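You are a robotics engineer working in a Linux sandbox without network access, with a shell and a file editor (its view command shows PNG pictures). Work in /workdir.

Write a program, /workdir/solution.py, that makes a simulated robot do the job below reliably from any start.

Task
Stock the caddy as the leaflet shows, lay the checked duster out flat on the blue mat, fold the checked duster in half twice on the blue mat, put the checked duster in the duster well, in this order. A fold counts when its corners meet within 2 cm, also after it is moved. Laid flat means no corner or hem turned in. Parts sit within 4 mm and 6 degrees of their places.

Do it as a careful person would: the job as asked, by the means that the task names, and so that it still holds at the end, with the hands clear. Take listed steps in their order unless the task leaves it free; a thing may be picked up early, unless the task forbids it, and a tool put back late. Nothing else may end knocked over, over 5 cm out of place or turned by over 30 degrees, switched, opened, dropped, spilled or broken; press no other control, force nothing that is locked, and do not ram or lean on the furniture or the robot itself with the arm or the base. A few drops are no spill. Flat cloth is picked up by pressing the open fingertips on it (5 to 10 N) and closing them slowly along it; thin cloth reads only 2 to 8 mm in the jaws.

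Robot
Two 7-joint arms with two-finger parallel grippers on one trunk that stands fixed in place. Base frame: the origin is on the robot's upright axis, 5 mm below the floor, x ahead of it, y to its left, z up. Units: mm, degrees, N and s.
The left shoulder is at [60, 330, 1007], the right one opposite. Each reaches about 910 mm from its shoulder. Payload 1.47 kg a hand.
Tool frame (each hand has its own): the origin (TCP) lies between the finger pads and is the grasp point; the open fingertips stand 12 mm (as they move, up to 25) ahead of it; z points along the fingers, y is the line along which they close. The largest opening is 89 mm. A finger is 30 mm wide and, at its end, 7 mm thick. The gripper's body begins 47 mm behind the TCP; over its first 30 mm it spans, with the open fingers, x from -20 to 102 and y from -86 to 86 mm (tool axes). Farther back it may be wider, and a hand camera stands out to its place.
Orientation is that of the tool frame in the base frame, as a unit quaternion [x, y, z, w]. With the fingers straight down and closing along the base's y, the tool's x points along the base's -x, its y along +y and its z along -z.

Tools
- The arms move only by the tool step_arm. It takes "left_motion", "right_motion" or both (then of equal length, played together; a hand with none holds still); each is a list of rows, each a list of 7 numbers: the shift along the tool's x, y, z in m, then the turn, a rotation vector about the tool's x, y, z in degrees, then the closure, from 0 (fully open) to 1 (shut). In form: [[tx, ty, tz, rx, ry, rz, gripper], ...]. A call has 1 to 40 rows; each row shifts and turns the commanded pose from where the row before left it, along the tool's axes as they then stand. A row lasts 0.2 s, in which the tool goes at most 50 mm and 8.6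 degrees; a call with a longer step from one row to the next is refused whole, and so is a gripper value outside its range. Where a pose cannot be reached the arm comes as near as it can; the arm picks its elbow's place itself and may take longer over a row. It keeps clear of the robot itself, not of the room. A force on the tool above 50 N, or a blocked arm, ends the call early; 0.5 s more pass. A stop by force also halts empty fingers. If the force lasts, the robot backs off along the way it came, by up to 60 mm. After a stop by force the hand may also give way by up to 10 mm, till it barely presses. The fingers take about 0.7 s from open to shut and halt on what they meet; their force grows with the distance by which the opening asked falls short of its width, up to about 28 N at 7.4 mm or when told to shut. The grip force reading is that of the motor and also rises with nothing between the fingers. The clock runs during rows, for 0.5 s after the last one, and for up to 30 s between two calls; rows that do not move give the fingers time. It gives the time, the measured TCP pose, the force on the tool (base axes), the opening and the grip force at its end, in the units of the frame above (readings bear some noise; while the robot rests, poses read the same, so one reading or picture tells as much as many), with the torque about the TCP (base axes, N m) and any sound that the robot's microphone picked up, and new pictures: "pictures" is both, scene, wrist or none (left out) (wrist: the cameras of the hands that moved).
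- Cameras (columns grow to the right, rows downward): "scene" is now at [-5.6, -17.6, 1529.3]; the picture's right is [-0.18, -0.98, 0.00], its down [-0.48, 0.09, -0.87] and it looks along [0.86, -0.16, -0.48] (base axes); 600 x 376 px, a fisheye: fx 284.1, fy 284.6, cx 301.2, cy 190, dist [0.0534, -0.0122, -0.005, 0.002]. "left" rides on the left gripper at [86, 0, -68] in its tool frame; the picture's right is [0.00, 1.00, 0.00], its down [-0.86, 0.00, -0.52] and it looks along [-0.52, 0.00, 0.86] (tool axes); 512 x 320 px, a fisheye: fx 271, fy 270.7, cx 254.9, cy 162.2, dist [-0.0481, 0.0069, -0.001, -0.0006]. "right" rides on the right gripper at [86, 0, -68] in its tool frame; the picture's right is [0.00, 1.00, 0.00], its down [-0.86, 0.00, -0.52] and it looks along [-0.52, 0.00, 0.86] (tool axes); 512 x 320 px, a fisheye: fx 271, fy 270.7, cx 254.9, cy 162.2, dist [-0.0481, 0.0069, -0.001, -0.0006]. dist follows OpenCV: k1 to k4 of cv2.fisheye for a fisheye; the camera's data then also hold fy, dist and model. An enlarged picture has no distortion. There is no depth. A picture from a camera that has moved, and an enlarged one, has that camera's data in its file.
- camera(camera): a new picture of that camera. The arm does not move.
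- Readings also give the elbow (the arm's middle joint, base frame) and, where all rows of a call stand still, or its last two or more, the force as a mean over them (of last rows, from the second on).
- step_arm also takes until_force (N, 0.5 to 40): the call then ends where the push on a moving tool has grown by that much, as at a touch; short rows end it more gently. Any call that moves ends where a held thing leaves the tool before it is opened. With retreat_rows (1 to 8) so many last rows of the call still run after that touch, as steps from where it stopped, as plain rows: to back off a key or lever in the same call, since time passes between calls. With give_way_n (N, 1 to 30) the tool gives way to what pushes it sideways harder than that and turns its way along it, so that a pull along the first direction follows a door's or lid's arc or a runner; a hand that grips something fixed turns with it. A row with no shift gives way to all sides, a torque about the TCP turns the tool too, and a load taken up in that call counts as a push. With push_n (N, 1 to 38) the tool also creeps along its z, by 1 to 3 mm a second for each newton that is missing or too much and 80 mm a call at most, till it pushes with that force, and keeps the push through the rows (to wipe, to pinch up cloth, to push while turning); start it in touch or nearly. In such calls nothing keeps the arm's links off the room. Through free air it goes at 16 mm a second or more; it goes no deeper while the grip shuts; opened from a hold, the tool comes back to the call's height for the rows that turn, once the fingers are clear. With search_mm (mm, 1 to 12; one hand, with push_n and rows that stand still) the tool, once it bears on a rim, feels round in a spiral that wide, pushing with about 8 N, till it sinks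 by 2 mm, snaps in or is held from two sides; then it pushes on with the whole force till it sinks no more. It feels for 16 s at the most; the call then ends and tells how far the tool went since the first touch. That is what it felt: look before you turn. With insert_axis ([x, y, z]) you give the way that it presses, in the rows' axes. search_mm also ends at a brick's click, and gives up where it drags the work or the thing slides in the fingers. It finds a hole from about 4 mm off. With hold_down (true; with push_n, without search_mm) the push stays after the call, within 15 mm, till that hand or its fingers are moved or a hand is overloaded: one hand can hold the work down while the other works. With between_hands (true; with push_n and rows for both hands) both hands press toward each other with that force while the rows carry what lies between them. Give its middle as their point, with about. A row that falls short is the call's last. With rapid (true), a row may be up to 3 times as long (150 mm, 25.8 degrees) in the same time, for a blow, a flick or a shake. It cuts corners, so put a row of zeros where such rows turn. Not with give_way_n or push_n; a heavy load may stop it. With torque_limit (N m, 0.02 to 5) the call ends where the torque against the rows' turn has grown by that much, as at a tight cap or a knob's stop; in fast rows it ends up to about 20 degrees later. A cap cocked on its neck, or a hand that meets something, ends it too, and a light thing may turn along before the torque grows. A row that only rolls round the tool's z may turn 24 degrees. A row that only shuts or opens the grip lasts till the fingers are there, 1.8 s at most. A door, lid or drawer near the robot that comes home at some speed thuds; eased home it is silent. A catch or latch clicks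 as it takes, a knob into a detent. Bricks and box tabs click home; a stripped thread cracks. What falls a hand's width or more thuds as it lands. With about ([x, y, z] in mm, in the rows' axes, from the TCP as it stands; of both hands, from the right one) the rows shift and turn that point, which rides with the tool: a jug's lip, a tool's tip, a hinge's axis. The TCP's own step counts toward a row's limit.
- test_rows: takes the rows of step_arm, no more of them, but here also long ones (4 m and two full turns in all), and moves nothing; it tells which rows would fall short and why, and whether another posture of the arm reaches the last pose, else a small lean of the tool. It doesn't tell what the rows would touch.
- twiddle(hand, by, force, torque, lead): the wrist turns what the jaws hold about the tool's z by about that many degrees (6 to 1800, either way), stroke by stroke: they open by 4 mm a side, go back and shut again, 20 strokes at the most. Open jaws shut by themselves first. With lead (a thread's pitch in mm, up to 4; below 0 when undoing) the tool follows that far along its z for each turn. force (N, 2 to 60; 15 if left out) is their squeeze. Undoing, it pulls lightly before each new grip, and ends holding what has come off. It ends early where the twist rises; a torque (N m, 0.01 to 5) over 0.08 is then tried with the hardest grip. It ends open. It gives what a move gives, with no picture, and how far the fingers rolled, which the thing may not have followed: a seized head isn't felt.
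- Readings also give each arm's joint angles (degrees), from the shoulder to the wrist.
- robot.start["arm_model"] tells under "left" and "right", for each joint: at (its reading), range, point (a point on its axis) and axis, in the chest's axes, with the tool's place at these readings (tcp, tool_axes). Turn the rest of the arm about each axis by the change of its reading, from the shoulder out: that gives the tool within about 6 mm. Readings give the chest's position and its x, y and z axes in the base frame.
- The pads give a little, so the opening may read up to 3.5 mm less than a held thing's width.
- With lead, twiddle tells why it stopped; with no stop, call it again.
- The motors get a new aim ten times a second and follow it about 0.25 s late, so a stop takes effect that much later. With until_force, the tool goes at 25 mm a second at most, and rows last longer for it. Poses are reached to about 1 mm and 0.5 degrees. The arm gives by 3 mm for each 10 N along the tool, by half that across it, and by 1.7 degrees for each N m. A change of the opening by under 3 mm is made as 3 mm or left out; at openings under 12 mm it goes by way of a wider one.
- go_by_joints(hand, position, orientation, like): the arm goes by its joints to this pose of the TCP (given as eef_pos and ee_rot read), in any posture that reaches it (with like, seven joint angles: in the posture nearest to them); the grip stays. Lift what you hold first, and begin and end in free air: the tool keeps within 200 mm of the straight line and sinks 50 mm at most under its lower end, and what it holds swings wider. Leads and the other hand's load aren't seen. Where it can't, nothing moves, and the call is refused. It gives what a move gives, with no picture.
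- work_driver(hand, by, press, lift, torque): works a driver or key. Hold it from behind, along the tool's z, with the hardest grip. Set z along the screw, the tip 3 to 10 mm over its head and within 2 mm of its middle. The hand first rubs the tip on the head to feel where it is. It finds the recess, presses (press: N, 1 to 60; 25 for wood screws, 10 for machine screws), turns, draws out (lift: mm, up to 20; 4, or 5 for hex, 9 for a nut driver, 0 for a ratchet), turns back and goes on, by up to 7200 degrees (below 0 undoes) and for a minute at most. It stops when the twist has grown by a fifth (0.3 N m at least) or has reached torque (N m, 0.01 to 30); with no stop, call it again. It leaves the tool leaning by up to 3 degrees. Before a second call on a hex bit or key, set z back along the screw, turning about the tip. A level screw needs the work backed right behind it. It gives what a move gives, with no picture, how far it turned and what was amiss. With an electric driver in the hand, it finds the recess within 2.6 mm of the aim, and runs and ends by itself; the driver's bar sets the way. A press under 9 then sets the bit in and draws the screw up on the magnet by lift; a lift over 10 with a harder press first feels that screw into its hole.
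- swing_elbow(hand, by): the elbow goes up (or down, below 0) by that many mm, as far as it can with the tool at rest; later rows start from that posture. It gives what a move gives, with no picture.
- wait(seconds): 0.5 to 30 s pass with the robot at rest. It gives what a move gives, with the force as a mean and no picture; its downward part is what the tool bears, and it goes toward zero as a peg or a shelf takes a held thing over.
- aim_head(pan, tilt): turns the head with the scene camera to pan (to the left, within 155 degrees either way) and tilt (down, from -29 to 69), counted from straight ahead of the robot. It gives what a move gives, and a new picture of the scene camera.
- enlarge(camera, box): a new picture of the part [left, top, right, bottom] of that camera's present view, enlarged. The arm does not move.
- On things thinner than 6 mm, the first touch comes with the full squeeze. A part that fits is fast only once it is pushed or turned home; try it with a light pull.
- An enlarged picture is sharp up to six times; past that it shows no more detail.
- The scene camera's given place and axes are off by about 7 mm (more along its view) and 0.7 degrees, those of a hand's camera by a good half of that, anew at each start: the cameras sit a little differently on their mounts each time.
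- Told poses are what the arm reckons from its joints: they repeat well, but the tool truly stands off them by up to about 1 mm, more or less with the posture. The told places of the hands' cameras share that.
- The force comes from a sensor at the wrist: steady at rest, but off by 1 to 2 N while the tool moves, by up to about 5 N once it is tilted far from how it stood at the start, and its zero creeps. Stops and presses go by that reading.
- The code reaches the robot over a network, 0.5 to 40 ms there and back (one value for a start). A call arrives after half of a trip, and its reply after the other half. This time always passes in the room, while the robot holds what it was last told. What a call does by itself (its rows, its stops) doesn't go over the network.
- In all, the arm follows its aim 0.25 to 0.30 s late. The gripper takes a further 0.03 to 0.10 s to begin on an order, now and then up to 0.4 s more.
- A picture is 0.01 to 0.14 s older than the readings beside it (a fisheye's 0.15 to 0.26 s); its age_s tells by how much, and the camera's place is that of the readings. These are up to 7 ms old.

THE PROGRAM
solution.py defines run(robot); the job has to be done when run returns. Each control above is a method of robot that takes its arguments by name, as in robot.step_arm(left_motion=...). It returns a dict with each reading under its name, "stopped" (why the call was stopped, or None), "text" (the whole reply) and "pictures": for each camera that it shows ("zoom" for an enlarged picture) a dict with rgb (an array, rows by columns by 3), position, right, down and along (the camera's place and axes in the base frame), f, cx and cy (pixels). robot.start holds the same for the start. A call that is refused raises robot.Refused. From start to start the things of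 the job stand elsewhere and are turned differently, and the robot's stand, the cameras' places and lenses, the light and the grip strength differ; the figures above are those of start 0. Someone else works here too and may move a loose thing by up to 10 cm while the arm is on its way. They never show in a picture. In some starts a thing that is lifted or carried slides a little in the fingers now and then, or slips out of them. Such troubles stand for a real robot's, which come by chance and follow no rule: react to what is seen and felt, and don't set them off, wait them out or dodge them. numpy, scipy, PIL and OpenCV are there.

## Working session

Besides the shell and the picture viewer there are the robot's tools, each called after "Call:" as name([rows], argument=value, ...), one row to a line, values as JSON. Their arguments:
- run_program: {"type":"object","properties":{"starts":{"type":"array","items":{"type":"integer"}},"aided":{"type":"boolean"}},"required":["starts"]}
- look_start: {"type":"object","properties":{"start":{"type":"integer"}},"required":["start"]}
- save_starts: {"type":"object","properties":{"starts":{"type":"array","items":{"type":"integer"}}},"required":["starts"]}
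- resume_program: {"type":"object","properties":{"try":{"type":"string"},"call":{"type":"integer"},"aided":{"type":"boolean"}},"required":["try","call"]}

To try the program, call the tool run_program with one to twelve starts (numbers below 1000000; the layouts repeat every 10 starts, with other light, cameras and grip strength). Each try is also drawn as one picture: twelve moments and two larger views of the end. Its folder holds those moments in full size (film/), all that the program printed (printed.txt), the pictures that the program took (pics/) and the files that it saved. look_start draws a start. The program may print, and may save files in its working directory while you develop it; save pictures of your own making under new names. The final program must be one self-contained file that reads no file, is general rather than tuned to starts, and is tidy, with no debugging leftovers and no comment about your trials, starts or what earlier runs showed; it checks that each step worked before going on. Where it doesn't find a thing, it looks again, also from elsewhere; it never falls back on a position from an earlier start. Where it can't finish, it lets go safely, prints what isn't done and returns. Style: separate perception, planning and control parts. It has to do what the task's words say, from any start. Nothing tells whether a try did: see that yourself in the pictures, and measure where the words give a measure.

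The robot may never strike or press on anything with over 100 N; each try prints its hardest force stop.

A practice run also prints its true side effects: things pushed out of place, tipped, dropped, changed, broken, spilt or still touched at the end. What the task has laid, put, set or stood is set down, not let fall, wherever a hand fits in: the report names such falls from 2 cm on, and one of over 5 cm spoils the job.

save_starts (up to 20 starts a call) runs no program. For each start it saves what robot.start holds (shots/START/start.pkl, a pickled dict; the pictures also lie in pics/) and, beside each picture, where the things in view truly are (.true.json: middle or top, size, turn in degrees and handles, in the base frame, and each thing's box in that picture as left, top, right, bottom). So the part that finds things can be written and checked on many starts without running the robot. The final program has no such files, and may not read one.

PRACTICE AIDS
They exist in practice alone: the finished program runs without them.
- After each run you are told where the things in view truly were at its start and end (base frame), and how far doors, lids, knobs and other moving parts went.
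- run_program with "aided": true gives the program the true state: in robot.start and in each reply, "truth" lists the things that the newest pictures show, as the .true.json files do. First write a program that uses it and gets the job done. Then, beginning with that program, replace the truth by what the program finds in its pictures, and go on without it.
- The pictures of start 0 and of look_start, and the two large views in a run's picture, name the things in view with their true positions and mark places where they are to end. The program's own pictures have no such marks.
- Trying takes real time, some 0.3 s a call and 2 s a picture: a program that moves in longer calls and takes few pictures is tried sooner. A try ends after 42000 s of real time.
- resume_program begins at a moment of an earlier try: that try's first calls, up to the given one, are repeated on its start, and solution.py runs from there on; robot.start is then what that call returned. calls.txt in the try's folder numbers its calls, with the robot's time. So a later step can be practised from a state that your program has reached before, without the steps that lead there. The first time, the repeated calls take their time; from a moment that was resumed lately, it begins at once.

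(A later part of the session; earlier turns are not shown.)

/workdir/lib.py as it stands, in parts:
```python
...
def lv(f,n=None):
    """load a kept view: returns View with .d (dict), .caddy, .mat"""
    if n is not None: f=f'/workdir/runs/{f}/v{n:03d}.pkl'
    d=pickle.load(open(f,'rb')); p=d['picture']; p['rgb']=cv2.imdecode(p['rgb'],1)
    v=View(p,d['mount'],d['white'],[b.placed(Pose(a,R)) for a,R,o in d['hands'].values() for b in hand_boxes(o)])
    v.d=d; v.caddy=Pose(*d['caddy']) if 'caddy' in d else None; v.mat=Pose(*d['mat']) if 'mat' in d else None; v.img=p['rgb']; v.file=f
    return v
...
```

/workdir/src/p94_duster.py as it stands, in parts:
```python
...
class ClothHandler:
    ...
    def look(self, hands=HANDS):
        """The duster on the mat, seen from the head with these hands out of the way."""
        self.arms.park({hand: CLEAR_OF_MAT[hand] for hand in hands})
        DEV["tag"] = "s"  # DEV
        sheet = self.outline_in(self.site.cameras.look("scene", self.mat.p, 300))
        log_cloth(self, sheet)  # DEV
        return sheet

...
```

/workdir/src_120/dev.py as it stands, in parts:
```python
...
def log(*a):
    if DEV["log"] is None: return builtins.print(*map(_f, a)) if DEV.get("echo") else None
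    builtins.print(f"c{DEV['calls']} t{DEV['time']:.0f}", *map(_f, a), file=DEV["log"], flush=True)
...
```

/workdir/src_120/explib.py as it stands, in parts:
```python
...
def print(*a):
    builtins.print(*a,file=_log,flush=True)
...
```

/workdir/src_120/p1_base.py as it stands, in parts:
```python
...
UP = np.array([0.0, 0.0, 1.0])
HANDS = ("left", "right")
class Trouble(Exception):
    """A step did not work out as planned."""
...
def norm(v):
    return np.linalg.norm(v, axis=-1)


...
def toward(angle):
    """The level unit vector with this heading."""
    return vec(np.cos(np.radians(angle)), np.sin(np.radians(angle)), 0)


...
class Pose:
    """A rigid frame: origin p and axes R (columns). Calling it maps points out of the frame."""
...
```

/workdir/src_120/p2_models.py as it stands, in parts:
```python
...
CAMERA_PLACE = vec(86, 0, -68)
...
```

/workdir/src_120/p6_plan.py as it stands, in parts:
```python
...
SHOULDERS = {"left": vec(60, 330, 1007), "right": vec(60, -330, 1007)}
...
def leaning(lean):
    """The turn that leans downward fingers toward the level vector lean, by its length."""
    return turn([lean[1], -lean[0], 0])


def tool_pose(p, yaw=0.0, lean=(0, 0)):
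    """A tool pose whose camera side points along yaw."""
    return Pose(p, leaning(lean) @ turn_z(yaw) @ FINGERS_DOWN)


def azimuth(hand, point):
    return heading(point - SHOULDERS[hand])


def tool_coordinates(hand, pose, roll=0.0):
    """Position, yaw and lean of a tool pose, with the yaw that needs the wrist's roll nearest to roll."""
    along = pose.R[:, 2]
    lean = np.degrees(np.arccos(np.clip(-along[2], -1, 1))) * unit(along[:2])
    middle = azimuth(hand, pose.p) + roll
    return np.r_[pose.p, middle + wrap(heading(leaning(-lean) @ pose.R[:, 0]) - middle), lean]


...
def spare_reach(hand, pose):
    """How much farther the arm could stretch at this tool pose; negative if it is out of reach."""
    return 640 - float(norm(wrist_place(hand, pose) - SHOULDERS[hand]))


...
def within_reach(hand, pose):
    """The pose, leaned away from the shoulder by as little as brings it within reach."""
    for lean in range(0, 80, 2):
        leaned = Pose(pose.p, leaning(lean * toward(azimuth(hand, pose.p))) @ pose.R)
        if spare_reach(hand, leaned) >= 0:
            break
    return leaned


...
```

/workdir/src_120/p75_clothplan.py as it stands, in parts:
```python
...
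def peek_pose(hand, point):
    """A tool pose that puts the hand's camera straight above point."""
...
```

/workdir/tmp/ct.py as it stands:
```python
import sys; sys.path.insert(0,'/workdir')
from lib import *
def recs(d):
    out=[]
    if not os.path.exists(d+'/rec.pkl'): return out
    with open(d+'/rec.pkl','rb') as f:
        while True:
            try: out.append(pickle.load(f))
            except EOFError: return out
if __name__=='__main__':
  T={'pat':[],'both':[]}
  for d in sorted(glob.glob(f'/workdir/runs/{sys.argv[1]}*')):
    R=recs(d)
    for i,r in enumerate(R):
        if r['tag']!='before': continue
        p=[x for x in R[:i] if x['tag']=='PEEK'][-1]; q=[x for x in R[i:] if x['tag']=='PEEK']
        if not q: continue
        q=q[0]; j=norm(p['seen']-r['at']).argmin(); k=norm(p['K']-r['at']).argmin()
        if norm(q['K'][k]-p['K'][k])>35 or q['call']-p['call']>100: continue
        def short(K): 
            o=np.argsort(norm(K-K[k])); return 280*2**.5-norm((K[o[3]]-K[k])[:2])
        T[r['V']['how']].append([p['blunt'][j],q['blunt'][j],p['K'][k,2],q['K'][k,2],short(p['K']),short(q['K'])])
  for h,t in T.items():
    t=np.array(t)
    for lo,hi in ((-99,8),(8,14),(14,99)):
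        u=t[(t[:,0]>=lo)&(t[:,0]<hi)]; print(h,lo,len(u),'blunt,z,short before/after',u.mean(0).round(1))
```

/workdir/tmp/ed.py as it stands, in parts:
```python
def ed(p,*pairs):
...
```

```bash
cd /workdir; cat src/p75_clothplan.py
```

```text
# ======================================================================================
# Planning: holding the duster
# ======================================================================================

PINCH_HOVER, PINCH_OVERHANG, RELEASE_OPENING, SMOOTHING_SPAN, PATTING_RUN = 70, 9, 16, 50, 28
DOUBLED_CLOTH, LAYER = 1.25, 1.1


@dataclass
class Pinch(Option):
    """A way to pinch the cloth: the fingers close along way and meet at point, while the hand moves by shift."""
    point: np.ndarray
    way: np.ndarray
    opening: float
    shift: np.ndarray
    tip: Tip = None

    @property
    def yaw(self):
        return tool_coordinates(self.hand, self.pose)[3]

    @property
    def tilt(self):
        return float(np.degrees(np.arcsin(self.pose.R[2, 0])))

    def yaw_for(self, way, point):
        """The yaw that turns the pinch this way at point, as far as the wrist rolls with ease."""
        ahead = azimuth(self.hand, point)
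        return ahead + np.clip(wrap(self.yaw + heading(way) - heading(self.way) - ahead), -120, 120)

    def aimed_at(self, tip, deeper):
        """The same pinch for a tip that lies a little elsewhere, gathering so much more."""
        move = tip.p - self.tip.p + deeper * self.way
        return Pinch(self.hand, self.pose.shifted(move), self.cost, self.point + move, self.way, self.opening + deeper,
                     self.shift + deeper / 2 * self.way, tip)

    def leaned(self, lean):
        """The same pinch with the fingers pointing a little toward lean, which raises the finger on that side."""
        return replace(self, pose=Pose(self.point, leaning(lean)) * self.pose.shifted(-self.point))

    def strain(self, way, point):
        """How hard it is on the wrist to turn the pinch this way at point."""
        roll = abs(wrap(self.yaw + heading(way) - heading(self.way) - azimuth(self.hand, point)))
        return 0.1 * roll + 0.6 * max(roll - 120, 0)


def pinch_options(hand, point, way, opening, relief, shift=np.zeros(3), least_tilt=-16):
    """The poses in which both fingertips stand on the mat for this pinch."""
    options = []
    for yaw, tilt in itertools.product(heading(way) + vec(-90, 90), range(least_tilt, 53, 4)):
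        R = tool_pose(point, yaw, tilt * toward(yaw)).R
        pose = Pose(point - R @ [-13 * np.clip(R[2, 0] / 0.17, -1, 1), 0, fingertip_lead(0)], R)
        opened = pose.shifted(-shift + (fingertip_lead(opening) - fingertip_lead(0)) * -R[:, 2])
        if reachable(hand, pose) and reachable(hand, opened) and relief.under_hand(opened, opening) > -4:
            options.append(Pinch(hand, pose, abs(tilt) + 0.1 * abs(wrist_roll(hand, pose)), point, way, opening, shift))
    return options


def tip_options(hand, tip, depth, relief, goal=None):
    """The ways to gather so much cloth at a tip against the inner finger. goal tells where the tip will go."""
    options, opening = [], depth + PINCH_OVERHANG
    for skew in range(-45, 46, 15):
        way = turn_z(skew) @ tip.inward
        point = tip.p + 7 * tip.inward + (depth - 7) * way
        for pinch in pinch_options(hand, point, way, opening, relief, opening / 2 * way):
            pinch.tip = tip
            pinch.cost += skew ** 2 / 40 + (pinch.strain(goal.inward, goal.p) if goal else 0)
            options.append(pinch)
    return options


def smoothing_options(hand, start, outward, relief):
    """The ways to set the shut fingers down at start and to open them, so that one holds and one strokes outward."""
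    options = []
    for skew in range(-30, 31, 15):
        shift = SMOOTHING_SPAN / 2 * turn_z(skew) @ outward
        options += [replace(p, cost=p.cost + skew ** 2 / 30, opening=0, shift=shift + 1.5 * UP).leaned(3.5 * p.way)
                    for p in pinch_options(hand, start + shift, unit(shift), SMOOTHING_SPAN, relief)]
    return options


def patting_options(hand, tip, relief):
    """The ways to press the shut fingertips on a tip, after they have pushed it outward."""
    return [replace(p, cost=p.cost + skew ** 2 / 30, shift=-PATTING_RUN * tip.inward)
            for skew in range(-45, 46, 15)
            for p in pinch_options(hand, tip.p, turn_z(skew) @ tip.inward, 0, relief)]


def holding_options(pinch, relief, before, point, yaw, slant=(0, 0), weights=(1, 1)):
    """The tool poses that hold the pinched cloth at point, with no part of the fingertips below it.

    slant holds the leans, along and across the pads, that suit the cloth best, and weights how much each matters.
    before is the hand's last pose.
    """
    held, options = pinch.pose.local(pinch.point), []
    fingers = np.vstack([box.corners() for box in hand_boxes(RELEASE_OPENING) if box.kind == "finger"])
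    for change in itertools.product(range(-54, 67, 6), range(-60, 61, 6)):
        tilt, roll = np.add(slant, change)
        R = turn_z(yaw) @ leaning([0, roll]) @ leaning([tilt, 0]) @ FINGERS_DOWN
        pose = Pose(at_height(point - R @ held, point[2] - (fingers @ R[2]).min()), R)
        if reachable(pinch.hand, pose) and relief.under_hand(pose, RELEASE_OPENING) > 0:
            swing = np.degrees(norm(R[:, 2] - before.R[:, 2]))
            options.append(Option(pinch.hand, pose, norm(np.multiply(change, weights)) ** 2 + 0.5 * swing ** 2))
    return options


def plan_route(pinches, stations, relief):
    """Tool paths that take the pinched cloth through stations: for each hand a list of (point, yaw[, slant])."""
    paths = {hand: [pinch.pose] for hand, pinch in pinches.items()}
    for step in zip(*(stations[hand] for hand in pinches)):
        chosen = choose([holding_options(pinch, relief, paths[hand][-1], *station)
                         for (hand, pinch), station in zip(pinches.items(), step)])
        for hand, option in chosen.items():
            paths[hand].append(option.pose)
    return {hand: path[1:] for hand, path in paths.items()}


def displacement(start, goal, spin):
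    """The motion that takes start to goal and turns things about it by spin."""
    return Pose(goal, turn_z(spin)) * Pose(-start)


def shoving_options(hand, point, way, opening, motions, relief):
    """The ways to stand the open fingers on the cloth from which the hand can follow all the motions."""
    options = []
    for press in pinch_options(hand, point, way, opening, relief):
        poses = [motion * press.pose for motion in motions]
        rolls = np.unwrap([wrist_roll(hand, pose) for pose in (press.pose, *poses)], period=360)
        if np.abs(rolls).max() < 140 and all(reachable(hand, pose) for pose in poses):
            options.append(press)
    return options


def plan_fetching(points, relief):
    """Pinch and path for the left hand to take the cloth at one of these points and to trail it onto the mat.

    The ground has to be level there, so that the fingers catch nothing that lies under the cloth.
    """
    for point in points:
        if relief.unevenness(point, 32) > 2:
            continue
        point = point - relief.clearance(point[None]) * UP
        options = [p for way in range(0, 180, 45) for p in pinch_options("left", point, toward(way), 40, relief)]
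        if options:
            pinches = choose([options])
            line = [point + 360 * UP, *(relief.mat([-60, y, z]) for y, z in ((130, 370), (100, 200), (10, 20)))]
            return pinches, plan_route(pinches, {"left": [(p, pinches["left"].yaw) for p in line]}, relief)
    raise Trouble("the duster was not found")


def plan_putting_back(poses, mat):
    """Paths that lift hanging cloth over the table, wherever it is held, and lower it onto the mat; all alike."""
    places = mat.local([pose.p for pose in poses.values()])
    lead = vec(places[:, 0].max(), places[:, 1].mean(), places[:, 2].min())
    room = max(150 - np.ptp(places[:, 1]) / 2, 0)
    side = np.clip(lead[1], -room, room)
    shifts = (np.array([at_height(lead, 320), (-20, side, 320), (50, side, 45)]) - lead) @ mat.R.T
    return {hand: [within_reach(hand, pose.shifted(shift)) for shift in shifts] for hand, pose in poses.items()}


def wheeling(starts, goals, share):
    """Where two points are after this share of a motion in which the line between them turns evenly."""
    first, last = starts[0] - starts[1], goals[0] - goals[1]
    middle = (1 - share) * starts.mean(0) + share * goals.mean(0)
    span = (1 - share) * norm(first) + share * norm(last)
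    return middle + np.outer((0.5, -0.5), span * toward(heading(first) + share * wrap(heading(last) - heading(first))))


def probing_pose(hand, corner, depth):
    """The tool pose in which the shut fingertips reach just so far into a corner, along each of its two sides."""
    sides = [turn_z(angle) @ corner.inward for angle in (-45, 45)]
    rolls = [wrap(heading(side) - azimuth(hand, corner.p), 180) for side in sides]
    widths = (15, 7) if abs(rolls[0]) < abs(rolls[1]) else (7, 15)
    place = corner.p + np.subtract(depth, widths) @ sides + fingertip_lead(0) * UP
    return tool_pose(place, azimuth(hand, corner.p) + min(rolls, key=abs))


def peek_pose(hand, point):
    """A tool pose that puts the hand's camera straight above point."""
    yaw = azimuth(hand, point)
    for tilt in range(20, 60, 4):
        R = tool_pose(point, yaw, tilt * toward(yaw)).R
        pose = Pose(point + 210 * UP - R @ CAMERA_PLACE, R)
        if spare_reach(hand, pose) >= 0:
            break
    return pose


def fold_misfit(corners):
    """How far apart corners that lie like this would end up after a perfect first fold."""
    line = unit(corners[2] + corners[3] - corners[0] - corners[1])
    return max(abs((corners[1] - corners[0]) @ line), abs((corners[2] - corners[3]) @ line))


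# A hem that juts out over the table's front edge is taken by its faces, from the sides. Places are in the mat's frame.
OVERHANGS, SCOOP_DEPTHS = {1: 15, 2: 18, 4: 22}, {1: 28, 2: 32, 4: 36}
SCOOP_X, SCOOP_OPENING, SIDE_RELEASE = TABLE_EDGE - 19, 85, 30
OUTWARD = {"left": 1, "right": -1}
# Stations of the lower fingertips: how far ahead, outward and up, and by how much the hem has been turned over.
SCOOPING = ((-32, 5, 70, 0), (-32, 5, -40, 0), (-1, 5, -40, 0))
RAISING = ((0, 5, -30, 0), (0, 5, -18, 0), (0, 5, 0, 0))
PULLING = ((-5, -1, 25, 10), (-75, -1, 70, 35))
WITHDRAWING = ((0, 4, 11, 180), (0, 48, 37, 180), (-20, 60, 110, 160), (-40, 80, 220, 100))
# The share of the way from there to the free corners, the height and the turn.
TURNING_OVER = ((0.26, 115, 65), (0.5, 145, 95), (0.74, 100, 130), (0.93, 50, 160), (0.985, 28, 172), (1, 16, 180))
# How far the free corners follow the pull, and how far they creep as the upper half comes down.
PULLED, CREEP = vec(-98, 0, 0), vec(3.5, 0, 0)
# Where the held corners pass in the caddy's frame, and the heading in which the cloth trails there.
STOWING_TRAIL = (((-195, -215, 45), -80), ((-150, -100, 52), -120), ((-85, -15, 48), -140), ((-20, 37, 28), -140),
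                 ((32, 63, 5), -135))


def side_pose(hand, relief, tip, roll, opening=0):
    """A tool pose that points inward with the lower fingertip at tip. As it rolls, the camera passes underneath.

    It stands steeper or higher where something is in the way. It points a little ahead where it is below the
    table's edge, and where the arm is too short.
    """
    side, mat = OUTWARD[hand], relief.mat
    for stretch, rise, lean, ahead in itertools.product((0, 24), (0, 6, 12), range(56, 44, -2), range(0, 25, 2)):
        way = mat.yaw - side * (90 - stretch - ahead - np.interp(tip[2], (-30, -18), (10, 0)))
        R = tool_pose(mat.p, way + side * (90 + roll), lean * toward(way)).R
        pose = Pose(mat(tip + rise * UP) - R @ [0, -np.sign(R[2, 1]) * opening / 2, fingertip_lead(opening)], R)
        if spare_reach(hand, pose) > 5 and (tip[0] < TABLE_EDGE or relief.under_hand(pose, opening) > 0):
            return pose
    raise Trouble(f"the {hand} hand cannot get to the hem")


def side_paths(relief, places, stations, opening=0):
    """For each hand its poses at these stations, counted from its place."""
    return {hand: [side_pose(hand, relief, place + vec(x, OUTWARD[hand] * y, z), roll, opening)
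                   for x, y, z, roll in stations] for hand, place in places.items()}


def best_fold(held, free, weights):
    """The half turn about a crease that brings the held corners nearest to the free ones."""
    middle = np.average((held + free) / 2, 0, weights)
    folds = [Pose(middle, turn(180 * toward(way))) * Pose(-middle) for way in np.arange(75, 105, 0.2)]
    return min(folds, key=lambda fold: norm(fold(held) - free) ** 2 @ weights)


def plan_turning_over(relief, grips, places):
    """The arcs round the crease on which the hands go from the end of the pull to their places, the hem just slack."""
    starts = {hand: grip + [PULLING[-1][0], 0, 0] for hand, grip in grips.items()}
    mean_span, paths = np.mean([norm(places[hand] - starts[hand]) for hand in HANDS]), {}
    for hand, start in starts.items():
        span = places[hand] - start
        scale = norm(span) / mean_span
        paths[hand] = [side_pose(hand, relief, start + share * span + [0, -OUTWARD[hand], scale * z], roll)
                       for share, z, roll in TURNING_OVER]
    return paths


def plan_stowing(pose, caddy, relief):
    """The left hand's path from pose: it leads the held corners to the well, and across it."""
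    hold = Pinch("left", pose, 0, pose(fingertip_lead(0) * UP), pose.R[:, 1], 0, np.zeros(3))
    stations = [(caddy(point), caddy.yaw + way + 45, (0, -25), (1.5, 1)) for point, way in STOWING_TRAIL]
    return plan_route({"left": hold}, {"left": stations}, relief)
```

```bash
cd /workdir && grep -B8 -A26 "FLAT" runs/120_start191/log.txt | grep -v -E " J |under None|scooped None" | cut -c1-220; python3 tmp/sf.py 120 2>&1 | cut -c1-220 | head -40
```

```text
c364 t744 LOOK 82 share 1.01 [284 283 291 293] rag 6 | [[-159,202,1],[-150,-77,8],[128,-73,6],[111,193,12]] open 0.94 top 12
c372 t756 peek 86 [[[-141.  -77.] 16] [[124. -70.] 12] [[107. 200.] 16] [[-158.  202.] 6]]
c378 t770 smooth 86 [[right [-137.8  -73. ] [-49.  -3.  -2.] 0 49.90]] [[-0.7 -0.1  5.9]]
c392 t801 smooth 87 [[left [ 97.9 200.9] [-36.  28. -16.] 0 49.60]] [[-1.2 -0.8  5. ]]
c402 t822 LOOK 89 share 1.00 [283 283 291 293] rag 6 | [[-159,202,1],[-149,-77,8],[128,-73,6],[111,192,13]] open 0.94 top 13
c409 t834    off right [ 540. -590. 1100.    0.    0.    0.] 3.63 0.23 60.00 [-40.80 14.90 14.90 77.40 -3.60 88.30 -26.30] []
c410 t834 peek 93 [[[-141.  -77.] 15] [[123. -71.] 12] [[108. 201.] 16] [[-157.  201.] 6]]
c410 t834 misfit 8.97 17.86 True
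c410 t834 FLAT
c420 t855 slid [[left 0.00 [0.8 0.1 2.4]] [right 0.00 [ 0.1 -0.7  2.7]]]
c424 t861 LOOK 96 share 0.94 [262 283 274 293] rag 6 | [[-216,171,-8],[-226,-110,-13],[52,-119,6],[48,147,13]] open 0.93 top 13
c425 t866    off left [ 407.4 -302.2  848.6  -61.2    9.6  -17.5] 3.96 0.52 72.54 [48.30 44.80 17.20 80.20 -18.20 37.20 10.40] []
c438 t891    shut [101] [[-215,170,20],[-227,-108,-13],[51,-119,6],[48,147,13]] open 0.93 top 22 [[-224.6  143.     2.3] [-103.7 -344.6  344.3]] [1.90 88.80] [[ 0.5 -0.2 -0.5] [-0.7 -0.9  0.4]]
c444 t905    shut [102] [[-215,170,20],[-230,-102,18],[50,-119,6],[48,147,13]] open 0.92 top 22 [[-224.6  143.     2.3] [-223.2  -80.7    2.9]] [1.90 1.90] [[ 0.6  0.1 -0.7] [-0.4 -0.4  0. ]]
c446 t907 follow 0.98
c446 t907 follow 0.99
c447 t913    down None  [[-29.  125.6  16.8] [-55.4 -94.8  15.7]] [1.60 1.90] [[ 0.6 -0.1 -0.9] [-0.5 -0.8  0.3]]
c448 t913    down 104 [[-42,152,34],[-49,-116,31],[-48,-123,6],[-48,140,13]] open 0.48 top 34
c453 t925 LOOK 105 share 0.52 [138 288 158 292] rag 7 | [[-40,158,27],[-49,-121,7],[-48,-123,6],[-50,142,10]] open 0.48 top 27
c453 t925 RESULT F1 25.00 
c453 t925 LEFT ON TOP True
c461 t943 LOOK 106 share 0.53 [139 289 158 291] rag 7 | [[-40,158,27],[-48,-121,7],[-48,-123,6],[-50,141,10]] open 0.48 top 27
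c466 t958 slid [[right 0.00 [ 0.  -1.8  3.4]]]
c470 t964 LOOK 107 share 0.50 [298 139 288 141] rag 6 | [[-186,152,27],[93,164,7],[95,166,6],[-169,145,10]] open 0.48 top 27
c470 t964 RESULT TURNED 25.00 
c479 t982 slid [[right 0.00 [ 0.8 -0.8  2.8]]]
c483 t988 LOOK 110 share 0.47 [283 139 266 141] rag 5 | [[-226,151,26],[55,159,7],[57,159,6],[-208,143,9]] open 0.49 top 26
184 F1 85 1.5 2.0 peek -1,0 0,-4 |jaw -14,-4 -4,1 |rel 15,8 5,-4 |trk 4,0 0,-2 |moved 1,3 3,-4 |aimed 1,3 6,-7 |ERR -4,4,2 5,-3,4
186 F1 98 2.1 1.5 peek 6,0 0,2 |jaw -11,-7 0,6 |rel 10,10 3,0 |trk 3,0 7,0 |moved 1,7 2,-4 |aimed 2,2 5,-7 |ERR -3,-3,6 -1,3,6
190 F1 71 2.0 2.0 peek -1,-5 9,9 |jaw -10,-10 -2,13 |rel 12,4 5,-2 |trk 3,3 6,-2 |moved -2,1 6,-2 |aimed 5,7 2,-5 |ERR 4,-3,3 -5,11,0
190 F1 179 1.7 1.7 peek 3,-3 9,7 |jaw -13,-7 -9,14 |rel 15,7 5,-6 |trk 3,2 13,6 |moved -2,1 2,0 |aimed 2,3 5,-6 |ERR 3,-1,4 -14,-3,2
191 F1 96 1.9 1.9 peek 0,-2 -1,2 |jaw -5,-4 5,10 |rel 1,6 0,-5 |trk -4,-4 5,1 |moved -3,2 3,-1 |aimed 9,13 -1,-4 |ERR 10,16,17 -1,2,1
192 F1 77 1.7 2.0 peek 9,-6 -1,2 |jaw -17,-13 -1,7 |rel 11,12 6,-4 |trk 2,4 2,-4 |moved 2,1 6,-3 |aimed 4,8 3,-8 |ERR -6,0,0 1,3,-1
193 F1 154 1.7 1.7 peek 10,-5 3,7 |jaw -17,-14 -2,9 |rel 14,12 1,4 |trk 6,3 2,5 |moved 4,1 1,-3 |aimed 0,1 6,-9 |ERR -14,-6,10 4,4,5
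194 F1 113 2.1 2.1 peek -5,-3 0,4 |jaw -3,-3 3,5 |rel 7,4 12,4 |trk 4,4 4,-1 |moved 4,1 -1,-2 |aimed 1,-4 6,0 |ERR 0,-9,2 17,12,2
194 F1 344 1.6 1.6 peek -1,0 3,-3 |jaw -7,-5 -9,-3 |rel 9,5 6,-1 |trk 9,-2 4,6 |moved -1,2 4,-4 |aimed 1,-1 6,-5 |ERR -5,-1,-1 -6,-12,3
195 F1 104 1.6 1.9 peek 2,2 -4,0 |jaw -13,-7 -2,5 |rel 15,9 5,-5 |trk 3,1 0,-3 |moved 0,0 2,-1 |aimed 4,7 3,-7 |ERR 1,7,2 5,-2,-2
196 F1 91 1.6 1.6 peek 8,-1 5,3 |jaw -14,-9 -2,9 |rel 17,12 3,-4 |trk -1,1 -3,1 |moved 3,3 3,-1 |aimed 2,1 5,-5 |ERR 2,-1,13 7,1,9
197 F1 73 1.7 2.1 peek 2,3 3,6 |jaw -18,-5 -2,19 |rel 21,11 2,-8 |trk 6,-1 1,-5 |moved 5,0 3,-2 |aimed 4,-1 3,0 |ERR -6,6,-1 1,18,7
198 F1 133 1.6 1.6 peek 3,-3 0,-1 |jaw -7,-9 -8,4 |rel 14,3 11,-7 |trk 7,1 5,0 |moved 0,2 5,-2 |aimed 3,9 4,-11 |ERR 3,1,4 -3,-13,-1
199 F1 283 1.6 2.0 peek 1,-4 -1,0 |jaw -4,-8 -2,2 |rel 7,1 6,-3 |trk 3,3 6,5 |moved -2,3 4,0 |aimed 5,7 2,-5 |ERR 5,-7,-3 -2,-9,-1
   peek 2,-2,-3 0,2,-7 +- 5,3,7 3,4,4;   jaw -12,-7,17 -2,6,14 +- 7,3,1 2,5,3;   rel 13,7,-20 5,-4,-17 +- 4,5,5 2,3,8;   trk 3,1,11 4,0,12 +- 2,3,6 3,4,6;   moved 1,1,-3 3,-2,-2 +- 4,1,2 2,2,3;   aimed 3,3,0 4,-6,0 +- 2,
184 F2 99 2.4 3.3 peek -2,-137 -4,-140 |jaw -5,-134 -12,-134 |rel 1,-7 13,-6 |trk -7,-143 -4,-140 |moved 4,-2 4,-2 |aimed 1,-3 1,-3 |ERR -3,-1,3 -1,-3,1
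186 F2 112 2.7 2.7 peek -4,-141 -2,-140 |jaw 2,-130 -13,-130 |rel -3,-7 8,-5 |trk -13,-138 -10,-141 |moved 2,-1 2,-2 |aimed 6,0 6,0 |ERR 12,2,0 5,8,5
190 F2 85 7.9 2.6 peek -2,-4 -1,0 |jaw -36,-12 -17,-3 |rel 1,4 22,4 |trk -11,-4 1,2 |moved -2,1 -3,2 |aimed 4,1 4,1 |ERR -16,-5,1 13,-2,3
190 F2 193 2.3 2.6 peek 4,-141 4,-127 |jaw -6,-131 -19,-122 |rel 0,-7 5,-6 |trk -8,-142 -5,-137 |moved 1,-1 2,-3 |aimed 9,-3 9,-3 |ERR 6,1,-1 -6,8,1
191 F2 110 2.9 2.9 peek -2,1 16,-7 |jaw -8,1 -17,-13 |rel 17,5 9,6 |trk -1,0 1,0 |moved 1,3 1,1 |aimed 4,0 4,0 |ERR 14,0,8 -5,-11,7
192 F2 91 2.3 2.9 peek -3,-8 -3,-3 |jaw -5,-6 -2,-3 |rel 13,2 5,3 |trk 1,1 5,0 |moved 3,0 4,0 |aimed 4,1 4,1 |ERR 9,-5,1 -1,0,1
193 F2 168 2.7 2.3 peek 1,-136 3,-139 |jaw -9,-131 -26,-132 |rel -3,-7 14,-4 |trk -11,-120 -2,-131 |moved 4,-2 4,0 |aimed 17,9 17,9 |ERR 6,-9,-3 -3,1,4
194 F2 127 2.3 2.9 peek -10,-127 3,-149 |jaw 7,-121 -13,-141 |rel -4,-7 8,-9 |trk -10,-135 -2,-135 |moved 10,2 4,0 |aimed 3,2 3,2 |ERR 4,6,8 -6,-14,4
194 F2 358 2.3 2.9 peek -4,-124 8,-131 |jaw -7,-126 -9,-135 |rel 12,1 -3,0 |trk -3,-137 0,-141 |moved 13,6 11,4 |aimed 10,-5 10,-5 |ERR 3,0,0 -15,-4,5
195 F2 118 2.9 2.9 peek 3,-134 1,-139 |jaw -5,-126 -9,-134 |rel 6,-6 8,-7 |trk -7,-142 -1,-142 |moved 0,-1 1,-2 |aimed 3,-3 3,-3 |ERR 8,5,6 0,-2,5
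196 F2 105 2.4 2.9 peek 2,-135 -1,-142 |jaw -3,-129 -12,-138 |rel 4,-4 7,-6 |trk -6,-139 -4,-136 |moved 1,-2 -1,-1 |aimed 6,3 6,3 |ERR 11,10,5 5,-5,2
197 F2 88 2.7 2.7 peek -4,-4 0,3 |jaw -7,-7 -11,-4 |rel 11,8 12,7 |trk -12,-3 6,-5 |moved 0,2 -1,2 |aimed 4,2 4,2 |ERR 20,4,-5 1,7,4
198 F2 147 2.3 2.3 peek 3,0 2,3 |jaw -9,0 -16,7 |rel 10,9 12,4 |trk -7,0 6,-2 |moved -1,3 -1,1 |aimed 3,-1 3,-1 |ERR 12,3,1 -6,10,1
199 F2 297 8.0 2.4 peek 0,1 7,5 |jaw -12,-3 -6,-108 |rel 5,3 0,-1 |trk -11,1 -1,-1 |moved -6,6 -5,7 |aimed 3,-1 3,-1 |ERR 15,-10,-2 6,-117,5
   peek -2,-126,9 2,-129,9 +- 3,22,10 4,24,7;   jaw -6,-124,17 -12,-126,18 +- 3,13,6 5,20,5;   rel 5,-2,-27 8,-3,-28 +- 8,8,4 5,5,6;   trk -7,-127,10 -1,-133,6 +- 5,23,4 4,12,4;   moved 1,0,-4 1,0,-2 +- 3,3,3 4,3,2;   ai
```

```bash
cd /workdir && grep -B3 -E "fell short|cannot get" runs/120_start193/log.txt | cut -c1-330
```

```text
c209 t416    off right [ 604.4 -268.7 1078.3   46.8    0.     0. ] 13.16 1.39 70.81 [-1.00 14.50 10.20 80.80 -1.60 84.70 -38.80] []
c210 t417 width 182.36 [ 0.8  6.3 -0.5] [2.10 1.70]
c211 t424    off left [783.3 -35.7 779.6 -45.7  25.3  -8.3] 25.67 2.04 5.80 [26.70 71.60 5.60 45.00 -12.70 36.60 -10.40] []
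c211 t424 TROUBLE <run_path>.Trouble: the left hand fell short of its aim
--
c309 t622    off right [ 605.8 -272.5 1078.3 -117.3    0.     0. ] 15.51 2.07 70.06 [15.40 14.50 -10.00 80.70 3.70 84.70 121.00] []
c310 t623 width 202.74 [ 0.1  6.6 -0.5] [2.30 2.10]
c311 t629    off left [777.8 -13.1 779.4  93.4  18.8 -10.5] 31.28 2.83 5.03 [32.00 72.90 -13.00 40.10 19.50 46.40 110.90] []
c311 t629 TROUBLE <run_path>.Trouble: the left hand fell short of its aim
c318 t646 LOOK 71 share 0.38 [178 197 148 316] rag 77 | [[57,136,21],[117,137,12],[22,-36,4],[-43,228,11]] open 0.35 top 37
c318 t646 TROUBLE <run_path>.Trouble: the hands cannot get there
c321 t648 LOOK 72 share 0.38 [178 194 148 317] rag 74 | [[57,136,21],[117,137,12],[22,-36,4],[-43,228,11]] open 0.35 top 37
c328 t661 gather 73 [[right [35.9 -8.3] [-43.   0.   0.] 37 2.10]] [[-1.3 -0.9  7.3]]
c332 t670 LOOK 74 share 0.48 [150 411 210 194] rag 39 | [[-129,243,1],[-19,20,20],[-41,-70,93],[-62,64,20]] open 0.42 top 98
c332 t670 TROUBLE <run_path>.Trouble: the hands cannot get there
c340 t684 LOOK 75 share 0.28 [180  69 271 167] rag 26 | [[-102,74,1],[22,-130,26],[84,-58,33],[5,-99,8]] open 0.29 top 59
c347 t698 gather 76 [[right [-91.  -42.8] [-53.   0.   0.] 37 3.60]] [[0.2 0.1 6.1]]
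c351 t707 LOOK 77 share 0.22 [143  84 146 172] rag 13 | [[-139,-36,22],[-51,-18,7],[21,-52,9],[-23,-112,10]] open 0.19 top 120
c351 t707 TROUBLE <run_path>.Trouble: the hands cannot get there
--
c548 t1104    off right [ 602.8 -270.4 1078.3   46.8    0.     0. ] 16.76 1.25 72.30 [-27.30 18.30 43.50 80.40 -11.30 86.00 -31.70] []
c549 t1106 width 176.77 [ 0.4  5.8 -0.9] [2.10 2.30]
c550 t1113    off left [783.3 -35.7 779.6 -45.7  25.3  -8.3] 30.01 2.21 5.80 [27.10 71.60 5.30 44.80 -12.20 36.90 -10.70] []
c550 t1113 TROUBLE <run_path>.Trouble: the left hand fell short of its aim
```

```bash
cd /workdir && cat tmp/ed.py; python3 - <<'E'
import sys; sys.path.insert(0,'tmp')
from ed import ed
ed('p6_plan.py','''    """The pose, leaned away from the shoulder by as little as brings it within reach."""
    for lean in range(0, 80, 2):
        leaned = Pose(pose.p, leaning(lean * toward(azimuth(hand, pose.p))) @ pose.R)
        if spare_reach(hand, leaned) >= 0:
            break
    return leaned
''','''    """The pose, leaned away from the shoulder by as little as brings it within reach, if any lean does."""
    for lean in range(0, 80, 2):
        leaned = Pose(pose.p, leaning(lean * toward(azimuth(hand, pose.p))) @ pose.R)
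        if spare_reach(hand, leaned) >= 0:
            return leaned
    return pose
''')
ed('p75_clothplan.py','''    """A tool pose that puts the hand's camera straight above point."""
    yaw = azimuth(hand, point)
    for tilt in range(20, 60, 4):
        R = tool_pose(point, yaw, tilt * toward(yaw)).R
        pose = Pose(point + 210 * UP - R @ CAMERA_PLACE, R)
        if spare_reach(hand, pose) >= 0:
            break
    return pose
''','''    """A tool pose that puts the hand's camera straight above point, or as nearly so as the arm reaches."""
    yaw = azimuth(hand, point)
    for short, tilt in itertools.product(range(0, 150, 15), range(20, 50, 4)):
        R = tool_pose(point, yaw, tilt * toward(yaw)).R
        pose = Pose(point + 210 * UP - short * toward(yaw) - R @ CAMERA_PLACE, R)
        if spare_reach(hand, pose) >= 0:
            return pose
    raise Trouble(f"the {hand} hand cannot get there to look")
''')
E
python3 - <<'E'
from lib import *
import glob
for r in sorted(glob.glob('runs/120_start19*')):
    v=lv(r.split('/')[1],60); M=v.mat; out=[]
    for q in [(115,200,0),(156,150,0),(185,200,0),(115,-90,0),(170,-120,0),(185,20,0),(-230,0,0)]:
        p=M(q); hand=min(HANDS, key=lambda side: abs(norm(p - SHOULDERS[side]) - 650))
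        try:
            P=peek_pose(hand,p); out.append(f"{hand[0]}{norm(tool_coordinates(hand,P)[4:]):.0f}/{norm((P(CAMERA_PLACE)-p)[:2]):.0f}")
        except Trouble: out.append('X')
    P=peek_pose('left',v.caddy.p); out.append(f"well {norm(tool_coordinates('left',P)[4:]):.0f}/{norm((P(CAMERA_PLACE)-v.caddy.p)[:2]):.0f}")
    print(r[-3:],M.p.round(),*out)
E
```

```text
def ed(p,*pairs):
    p='/workdir/src/'+p; s=open(p).read()
    for a,b in zip(pairs[::2],pairs[1::2]):
        if isinstance(a,tuple):
            i=s.index(a[0]); j=s.index(a[1],i); s=s[:i]+b+s[j:]
        else:
            assert s.count(a)==1,(s.count(a),a); s=s.replace(a,b)
    open(p,'w').write(s)
190 [ 723. -258.  746.] r20/0 r20/0 r36/15 r20/0 r20/0 r24/0 l20/0 well 20/0
191 [ 673. -256.  732.] r20/0 r20/0 r24/0 r20/0 r20/0 r20/0 l20/0 well 20/0
192 [ 700. -234.  745.] r20/0 r20/0 r36/0 r20/0 r20/0 r20/0 l20/0 well 20/0
193 [ 691. -228.  744.] r20/0 r20/0 r28/0 r20/0 r20/0 r20/0 l20/0 well 20/0
194 [ 705. -169.  747.] l20/0 r24/0 l28/15 r20/0 r20/0 r20/0 l20/0 well 20/0
195 [ 701. -124.  739.] l20/0 l20/0 l20/0 r20/0 r20/0 r24/0 l20/0 well 20/0
196 [ 712. -303.  733.] r20/0 r20/0 r28/0 r20/0 r20/0 r20/0 r20/0 well 20/0
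197 [ 717. -102.  731.] l20/0 l20/0 l24/0 r20/0 r20/0 r28/15 l20/0 well 20/0
198 [ 684. -298.  743.] r20/0 r20/0 r20/0 r20/0 r20/0 r20/0 l20/0 well 20/0
199 [714. -64. 735.] l20/0 l20/0 l20/0 r20/0 r20/0 r36/15 l20/0 well 20/0
```

```bash
cd /workdir && cat > tmp/tb.py <<'E'
import glob,re,sys
for d in sorted(sum((glob.glob(f'/workdir/runs/{b}_start*') for b in sys.argv[1].split(',')),[])):
    L=open(d+'/log.txt').read().split('\n'); row=None; look=None; peek=None
    def out():
        if row: print(d.split('start')[1],*row)
    for l in L:
        m=re.search(r'LOOK (\d+) share (\S+) (\[.*?\]) rag (\d+)',l)
        if m: look=m
        if ' peek ' in l: peek=re.findall(r'\] (-?\d+)\]',l)
        if l.endswith(' FLAT'): out(); row=['b='+','.join(peek).ljust(11)]
        m=re.search(r'RESULT (\w+) (\d+)',l)
        if m and row is not None:
            t=m[1]
            if t in('F1','F2'):
                s=list(map(int,look[3][1:-1].split())); row.append(f"{t}={m[2]:>2} v{look[1]:<3} {s[0]},{s[2]}" + (f",{s[1]},{s[3]}" if t=='F2' else ''))
            elif t!='TURNED': row.append(f"{t[0]}={m[2]}")
        if 'CHECK' in l and row is not None: row.append(l.split('CHECK')[1])
    out()
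E
python3 tmp/tb.py 104,109,120
```

```text
110 b=5,0,6,3     F1=12 v84  152,150 F2=20 v98  141,134,146,148  0.90 8 5 P=14 W=16
111 b=7,12,4,3    F1=10 v113 154,146 F2=10 v127 157,133,144,147  0.10 9 -1 P=18 W=19
112 b=4,3,16,5    F1= 7 v98  146,153 F2=13 v112 150,146,145,147  0.60 11 3 P=13 W=13
113 b=2,0,4,8     F1=19 v129 144,146 F2=28 v143 148,133,150,147  0.70 2 2 P=28 W=30
114 b=5,7,12,7    F1= 9 v132 145,147 F2=10 v146 151,136,139,149  0.10 0 0 P=10 W=6
115 b=6,5,8,1     F1=18 v78  151,140 F2=16 v92  144,132,140,147  0.20 2 2 P=18 W=19
116 b=10,8,11,5   F1=17 v122 144,134 F2= 7 v136 152,144,143,155  0.60 7 2 P=8 W=11
117 b=2,2,11,3    F1=14 v77  152,149 F2=11 v91  147,143,142,146  0.20 0 0 P=12 W=10
118 b=2,17,0,-1   F1=13 v147 151,148 F2=18 v161 146,152,146,144  0.30 2 -2 P=16 W=17
119 b=2,4,8,3     F1=11 v122 146,155 F2=11 v136 146,144,144,140  0.30 2 0 P=11 W=6
122 b=7,1,12,11   F1= 4 v98  147,149 F2=12 v112 151,135,142,147  0.40 4 -1 P=9 W=9
124 b=3,10,12,2   F1=13 v78  154,139 F2=11 v92  148,145,151,146  -0.30 3 1 P=12 W=9
130 b=9,7,4,5     F1=21 v80  148,138 F2=26 v94  148,132,148,141  0.20 7 -3 P=25 W=17
132 b=3,10,9,-2   F1=11 v124 148,151 F2= 8 v138 153,135,142,150  0.00 2 1 P=7 W=11
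133 b=12,11,-1,4  F1=18 v86  140,145 F2=27 v100 144,148,151,147  0.20 11 1 P=24 W=26
134 b=12,2,10,6   F1= 2 v84  147,145 F2=12 v98  144,134,145,145  0.30 4 -1 P=13 W=11
135 b=4,3,12,-1   F1=13 v76  142,144 F2=12 v90  146,135,142,150  0.10 1 -4 P=12 W=16
136 b=3,3,1,3     F1= 7 v79  131,125 F2=11 v93  161,140,147,148  -0.10 0 -1 P=12 W=15
137 b=3,14,-5,3   F1=17 v166 128,144 F2=23 v180 156,134,143,149  0.10 3 2 P=19 W=20
138 b=8,2,5,12    F1=13 v111 142,136 F2=16 v125 155,139,151,144  0.40 9 -2 P=14 W=13
139 b=10,-5,7,6   F1=12 v126 152,133 F2=15 v140 141,144,138,148  0.40 3 -2 P=14 W=15
141 b=1,10,3,14   F1=10 v92  143,136 F2=14 v106 158,132,147,147  0.10 4 1 P=13 W=19
143 b=2,2,4,6     F1= 7 v131 143,151 F2=13 v145 149,141,147,145  0.40 6 3 P=14 W=12
184 b=4,15,7,5    F1= 7 v94  145,133 F2= 7 v108 150,155,148,148  0.60 -1 -4 P=10 W=11
186 b=4,11,5,6    F1= 7 v107 149,149 F2=12 v121 141,148,145,152  0.20 6 3 P=13 W=9
190 b=7,10,11,7   F1=12 v80  146,143 F2=41 v95  135,149,149,145  -0.90 2 -2
190 b=5,12,6,2    F1=14 v188 149,135 F2=13 v202 146,147,148,149  0.50 3 -2 P=13 W=13
191 b=15,12,16,6  F1=25 v105 138,158 F2=22 v119 139,144,140,146  0.40 2 -2 P=23 W=24
192 b=3,6,10,6    F1= 6 v86  154,137 F2=10 v100 150,135,144,150  0.40 6 -1 P=11 W=17
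193 b=4,15,6,2    F1=18 v163 147,140 F2=16 v177 139,143,137,159  1.00 9 0 P=16 W=17
194 b=4,7,1,9     F1=21 v122 140,131 F2=24 v136 145,156,158,144  -1.10 2 -4
194 b=-2,16,9,4   F1=14 v353 139,154 F2=20 v367 144,155,157,142  0.20 3 1 P=19 W=22
195 b=11,9,3,-1   F1= 7 v113 149,150 F2=12 v127 142,147,149,147  0.10 4 0 P=11 W=12
196 b=8,6,2,5     F1=13 v100 155,148 F2=16 v114 140,148,145,149  0.30 6 -2 P=14 W=14
197 b=4,7,9,3     F1=19 v83  152,147 F2=21 v97  150,138,150,143  0.30 7 0 P=21 W=18
198 b=2,11,18,6   F1=13 v142 147,151 F2=14 v156 160,141,145,147  0.10 4 0 P=14 W=13
199 b=12,11,11,6  F1=10 v292 145,142 F2=120 v307 164,124,157,152  0.50 10 2 P=115 W=121
```

```bash
cd /workdir && cat tmp/sf.py | head -30; cat tmp/bias.py; sed -n 1,75p src/p5_cloth.py
```

```text
import sys; sys.path.insert(0,'/workdir/tmp')
from ct import *
def f(a): return str(np.round(a).astype(int).tolist()).replace(' ','').replace('],[',' ').replace('[','').replace(']','')
def folds(run,tag):
  for d in sorted(glob.glob(f'/workdir/runs/{run}*')):
    for r in recs(d):
        if r['tag']!=tag: continue
        F=r['F']; K1=F['K1']; o=np.argsort(K1[:,0]); held,free=o[:2],o[2:]
        if tag=='F1': held=held[np.argsort(-K1[held,1])]; free=free[np.argsort(-K1[free,1])]; s=[0,1]
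        else: s=[0,0]
        yield d,r,F,held,free,s
if __name__=='__main__':
 for tag in ('F1','F2'):
  T=[]
  for d,r,F,held,free,s in folds(sys.argv[1],tag):
        G=np.array([F['grips'][h] for h in HANDS]); jaw=(F['held']-G)*[-1,1,1]
        row=[(F['K0'][held]-F['held'][s]),F['K2'][held]-np.array(F['tips2'])[s]-jaw[s],(r['K']-F['K2'])[held],F['K1'][free]-F['pulled'][s],(r['K']-F['K1'])[free],(F['aimed']-F['pulled'])[s],r['K'][held]-r['K'][free]]; T.append(row)
        if len(sys.argv)<3: print(d[-3:].strip('t'),tag,F['n0'],*F['op'],*[n+' '+f(a if n=='|ERR' else a[:,:2]) for n,a in zip(('peek','|jaw','|rel','|trk','|moved','|aimed','|ERR'),row)])
  if len(T)>2:
    for n,m,s in zip(('peek','jaw','rel','trk','moved','aimed','ERR'),np.median(T,0),1.48*np.median(np.abs(T-np.median(T,0)),0)): print('  ',n,f(m),'+-',f(s),end=';')
    print()
import sys; sys.path.insert(0,'/workdir/tmp')
from sf import *
rows=[]
for d in sorted(sum((glob.glob(f'/workdir/runs/{a}*') for a in sys.argv[1].split(',')),[])):
    R=recs(d) if os.path.exists(d+'/rec.pkl') else []
    last=lambda t:([r for r in R if r['tag']==t] or [None])[-1]
    fl,w,f1,f2=last('FLAT'),last('WELL'),last('F1'),last('F2'); p=last('PROBED')
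    if not w: continue
    o=[norm(fl['K'][:,:2]-fl['seen'][k][:2]).argmin() for k in (1,0,3,2)]
    # common axes: u = outward along fold 1, v = outward along fold 2
    A=dict(F1=f1['K'][o]@np.array([[1,0,0],[0,0,0],[0,0,1.]])+np.outer(f1['K'][o][:,1]*[-1,-1,1,1],[0,1,0]),F2=f2['K'][o][:,[1,0,2]],W=w['K'][o][:,[1,0,2]])
    A['P']=p['K'][o]*[-1,1,1] if p else A['F2']
    rows.append((d[-3:],np.array(fl['blunt'])[[1,0,3,2]],fl['K'][o,2],A))
for s in ('F2','P','W'):
    X=np.array([r[3][s]-r[3][s][:2].mean(0) for r in rows]); print(s,'mean',X.mean(0).round(1).tolist(),'sd',X.std(0).round(1).tolist())
    for name,sel in (('top up',[r[1][3]>=6.5 for r in rows]),('top down',[r[1][3]<6.5 for r in rows])): print('   ',name,sum(sel),X[sel].mean(0).round(1).tolist())
X=np.array([[r[3]['F1'][1]-r[3]['F1'][0],r[3]['F1'][2]-r[3]['F1'][3]] for r in rows]); print('F1',X.mean(0).round(1).tolist(),X.std(0).round(1).tolist())
def sp(K): return norm(K[:,None]-K).max()
for du in (-4,-2,0,2):
    out=[]
    for dv in (-2,0,2,4,6):
        S=np.array([[0,0,0],[du,0,0],[du,dv,0],[0,dv,0]])
        e=np.array([[min(sp(r[3]['F2']+S),sp(r[3]['P']+S)),sp(r[3]['W']+S)] for r in rows])
        out.append(f"{e.mean(0).round(1)} {np.mean(1/(1+np.exp((20-e.max(1))/1.5))):.3f}")
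    print(du,' | '.join(out))
print(np.corrcoef(X.reshape(len(X),-1).T).round(2))
for r,x in zip(rows,X):
    if norm(x).max()>15: print(r[0],f(x[0]),'|',f(x[1]),'blunt',f(r[1]))


# ======================================================================================
# Perception: the duster
# ======================================================================================

@dataclass
class Tip:
    """A pointed place of the duster's outline, and the direction into the cloth.

    bluntness is how much is missing of a square point, and lopsidedness how far the cloth behind it lies to its
    left. trueness is how well the checks there suit a corner.
    """
    p: np.ndarray
    inward: np.ndarray
    bluntness: float = 0.0
    lopsidedness: float = 0.0
    trueness: float = 1.0

    @property
    def apex(self):
        """Where the very corner is to be expected, which a curled tip does not show."""
        aside, outward = 0.7 * self.lopsidedness, np.clip(self.bluntness / 5, 0, 2.5)
        return self.p + aside * np.cross(UP, self.inward) - outward * self.inward


class Silhouette:
    """The duster as a view shows it on a level plane, drawn with one pixel per mm.

    It is looked for within half (x, y) of the frame's origin, where nothing else has so much warmth of colour.
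    What has less than least_light of its brightness is the floor. Of several patches the largest counts, or else
    the one that is nearest to near.
    """

    def __init__(self, view, frame, half, least_warmth=0.25, least_light=0.0, near=None):
        self.view, self.frame, self.half = view, frame, np.asarray(half, float)
        self.rgb = view.plan(view.rgb, frame.shifted(2 * UP), self.half, 1.0)
        red, green, blue = cv2.split(cv2.GaussianBlur(self.rgb, (0, 0), 0.9))
        warmth = (red - blue - 3) / (red + blue + 1)
        warm = (warmth > least_warmth) & (red > 0.8 * green)
        warm &= red >= least_light * np.percentile(red[warm], 95) if warm.any() else False
        warm = cv2.morphologyEx(warm.astype(np.uint8), cv2.MORPH_OPEN, np.ones((3, 3), np.uint8))
        warm = cv2.morphologyEx(warm, cv2.MORPH_CLOSE, cv2.getStructuringElement(cv2.MORPH_ELLIPSE, (9, 9)))
        contours = cv2.findContours(warm, cv2.RETR_EXTERNAL, cv2.CHAIN_APPROX_NONE)[0]
        contour = max((c for c in contours if cv2.contourArea(c) > 80), key=lambda c: self.merit(c, near),
                      default=np.zeros((1, 1, 2), np.int32))
        self.share = cv2.contourArea(contour) / DUSTER_SIZE ** 2
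        self.mask = cv2.drawContours(np.zeros_like(warm), [contour], -1, 1, -1)
        self.warmth = float(np.median(warmth[self.mask > 0]))
        self.outline = self.points_at(even_loop(contour[:, 0].astype(float)))
        self.middle = self.outline.mean(0)
        self.weave = weave_directions(green / (red + 1), self.mask)
        self.checks = red_lines(green / (red + 1), self.mask)

    def merit(self, contour, near):
        if near is None:
            return cv2.contourArea(contour)
        return cv2.pointPolygonTest(contour, self.pixels_at(near).tolist(), True)

    def points_at(self, pixels):
        return self.frame(np.insert(pixels[..., ::-1] - self.half, 2, 0, axis=-1))

    def pixels_at(self, points):
        return (self.frame.local(points)[..., :2] + self.half)[..., ::-1]

    def tip_at(self, index):
        ahead, behind = (self.outline[(index + s * np.arange(20, 45)) % len(self.outline)].mean(0) for s in (1, -1))
        point = self.outline[index]
        return Tip(point, unit(np.cross(UP, unit(ahead - point) - unit(behind - point))),
                   trueness=self.corner_likeness(point, heading(ahead - point), heading(behind - point)))

    def corner_likeness(self, point, first, second):
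        """How well the red lines match those of a corner whose hems leave point with about these headings."""
        grid = np.array(list(itertools.product(np.arange(5, 76, 2.5), repeat=2)))
        weights = np.exp(-norm(grid / 78) ** 2)
```

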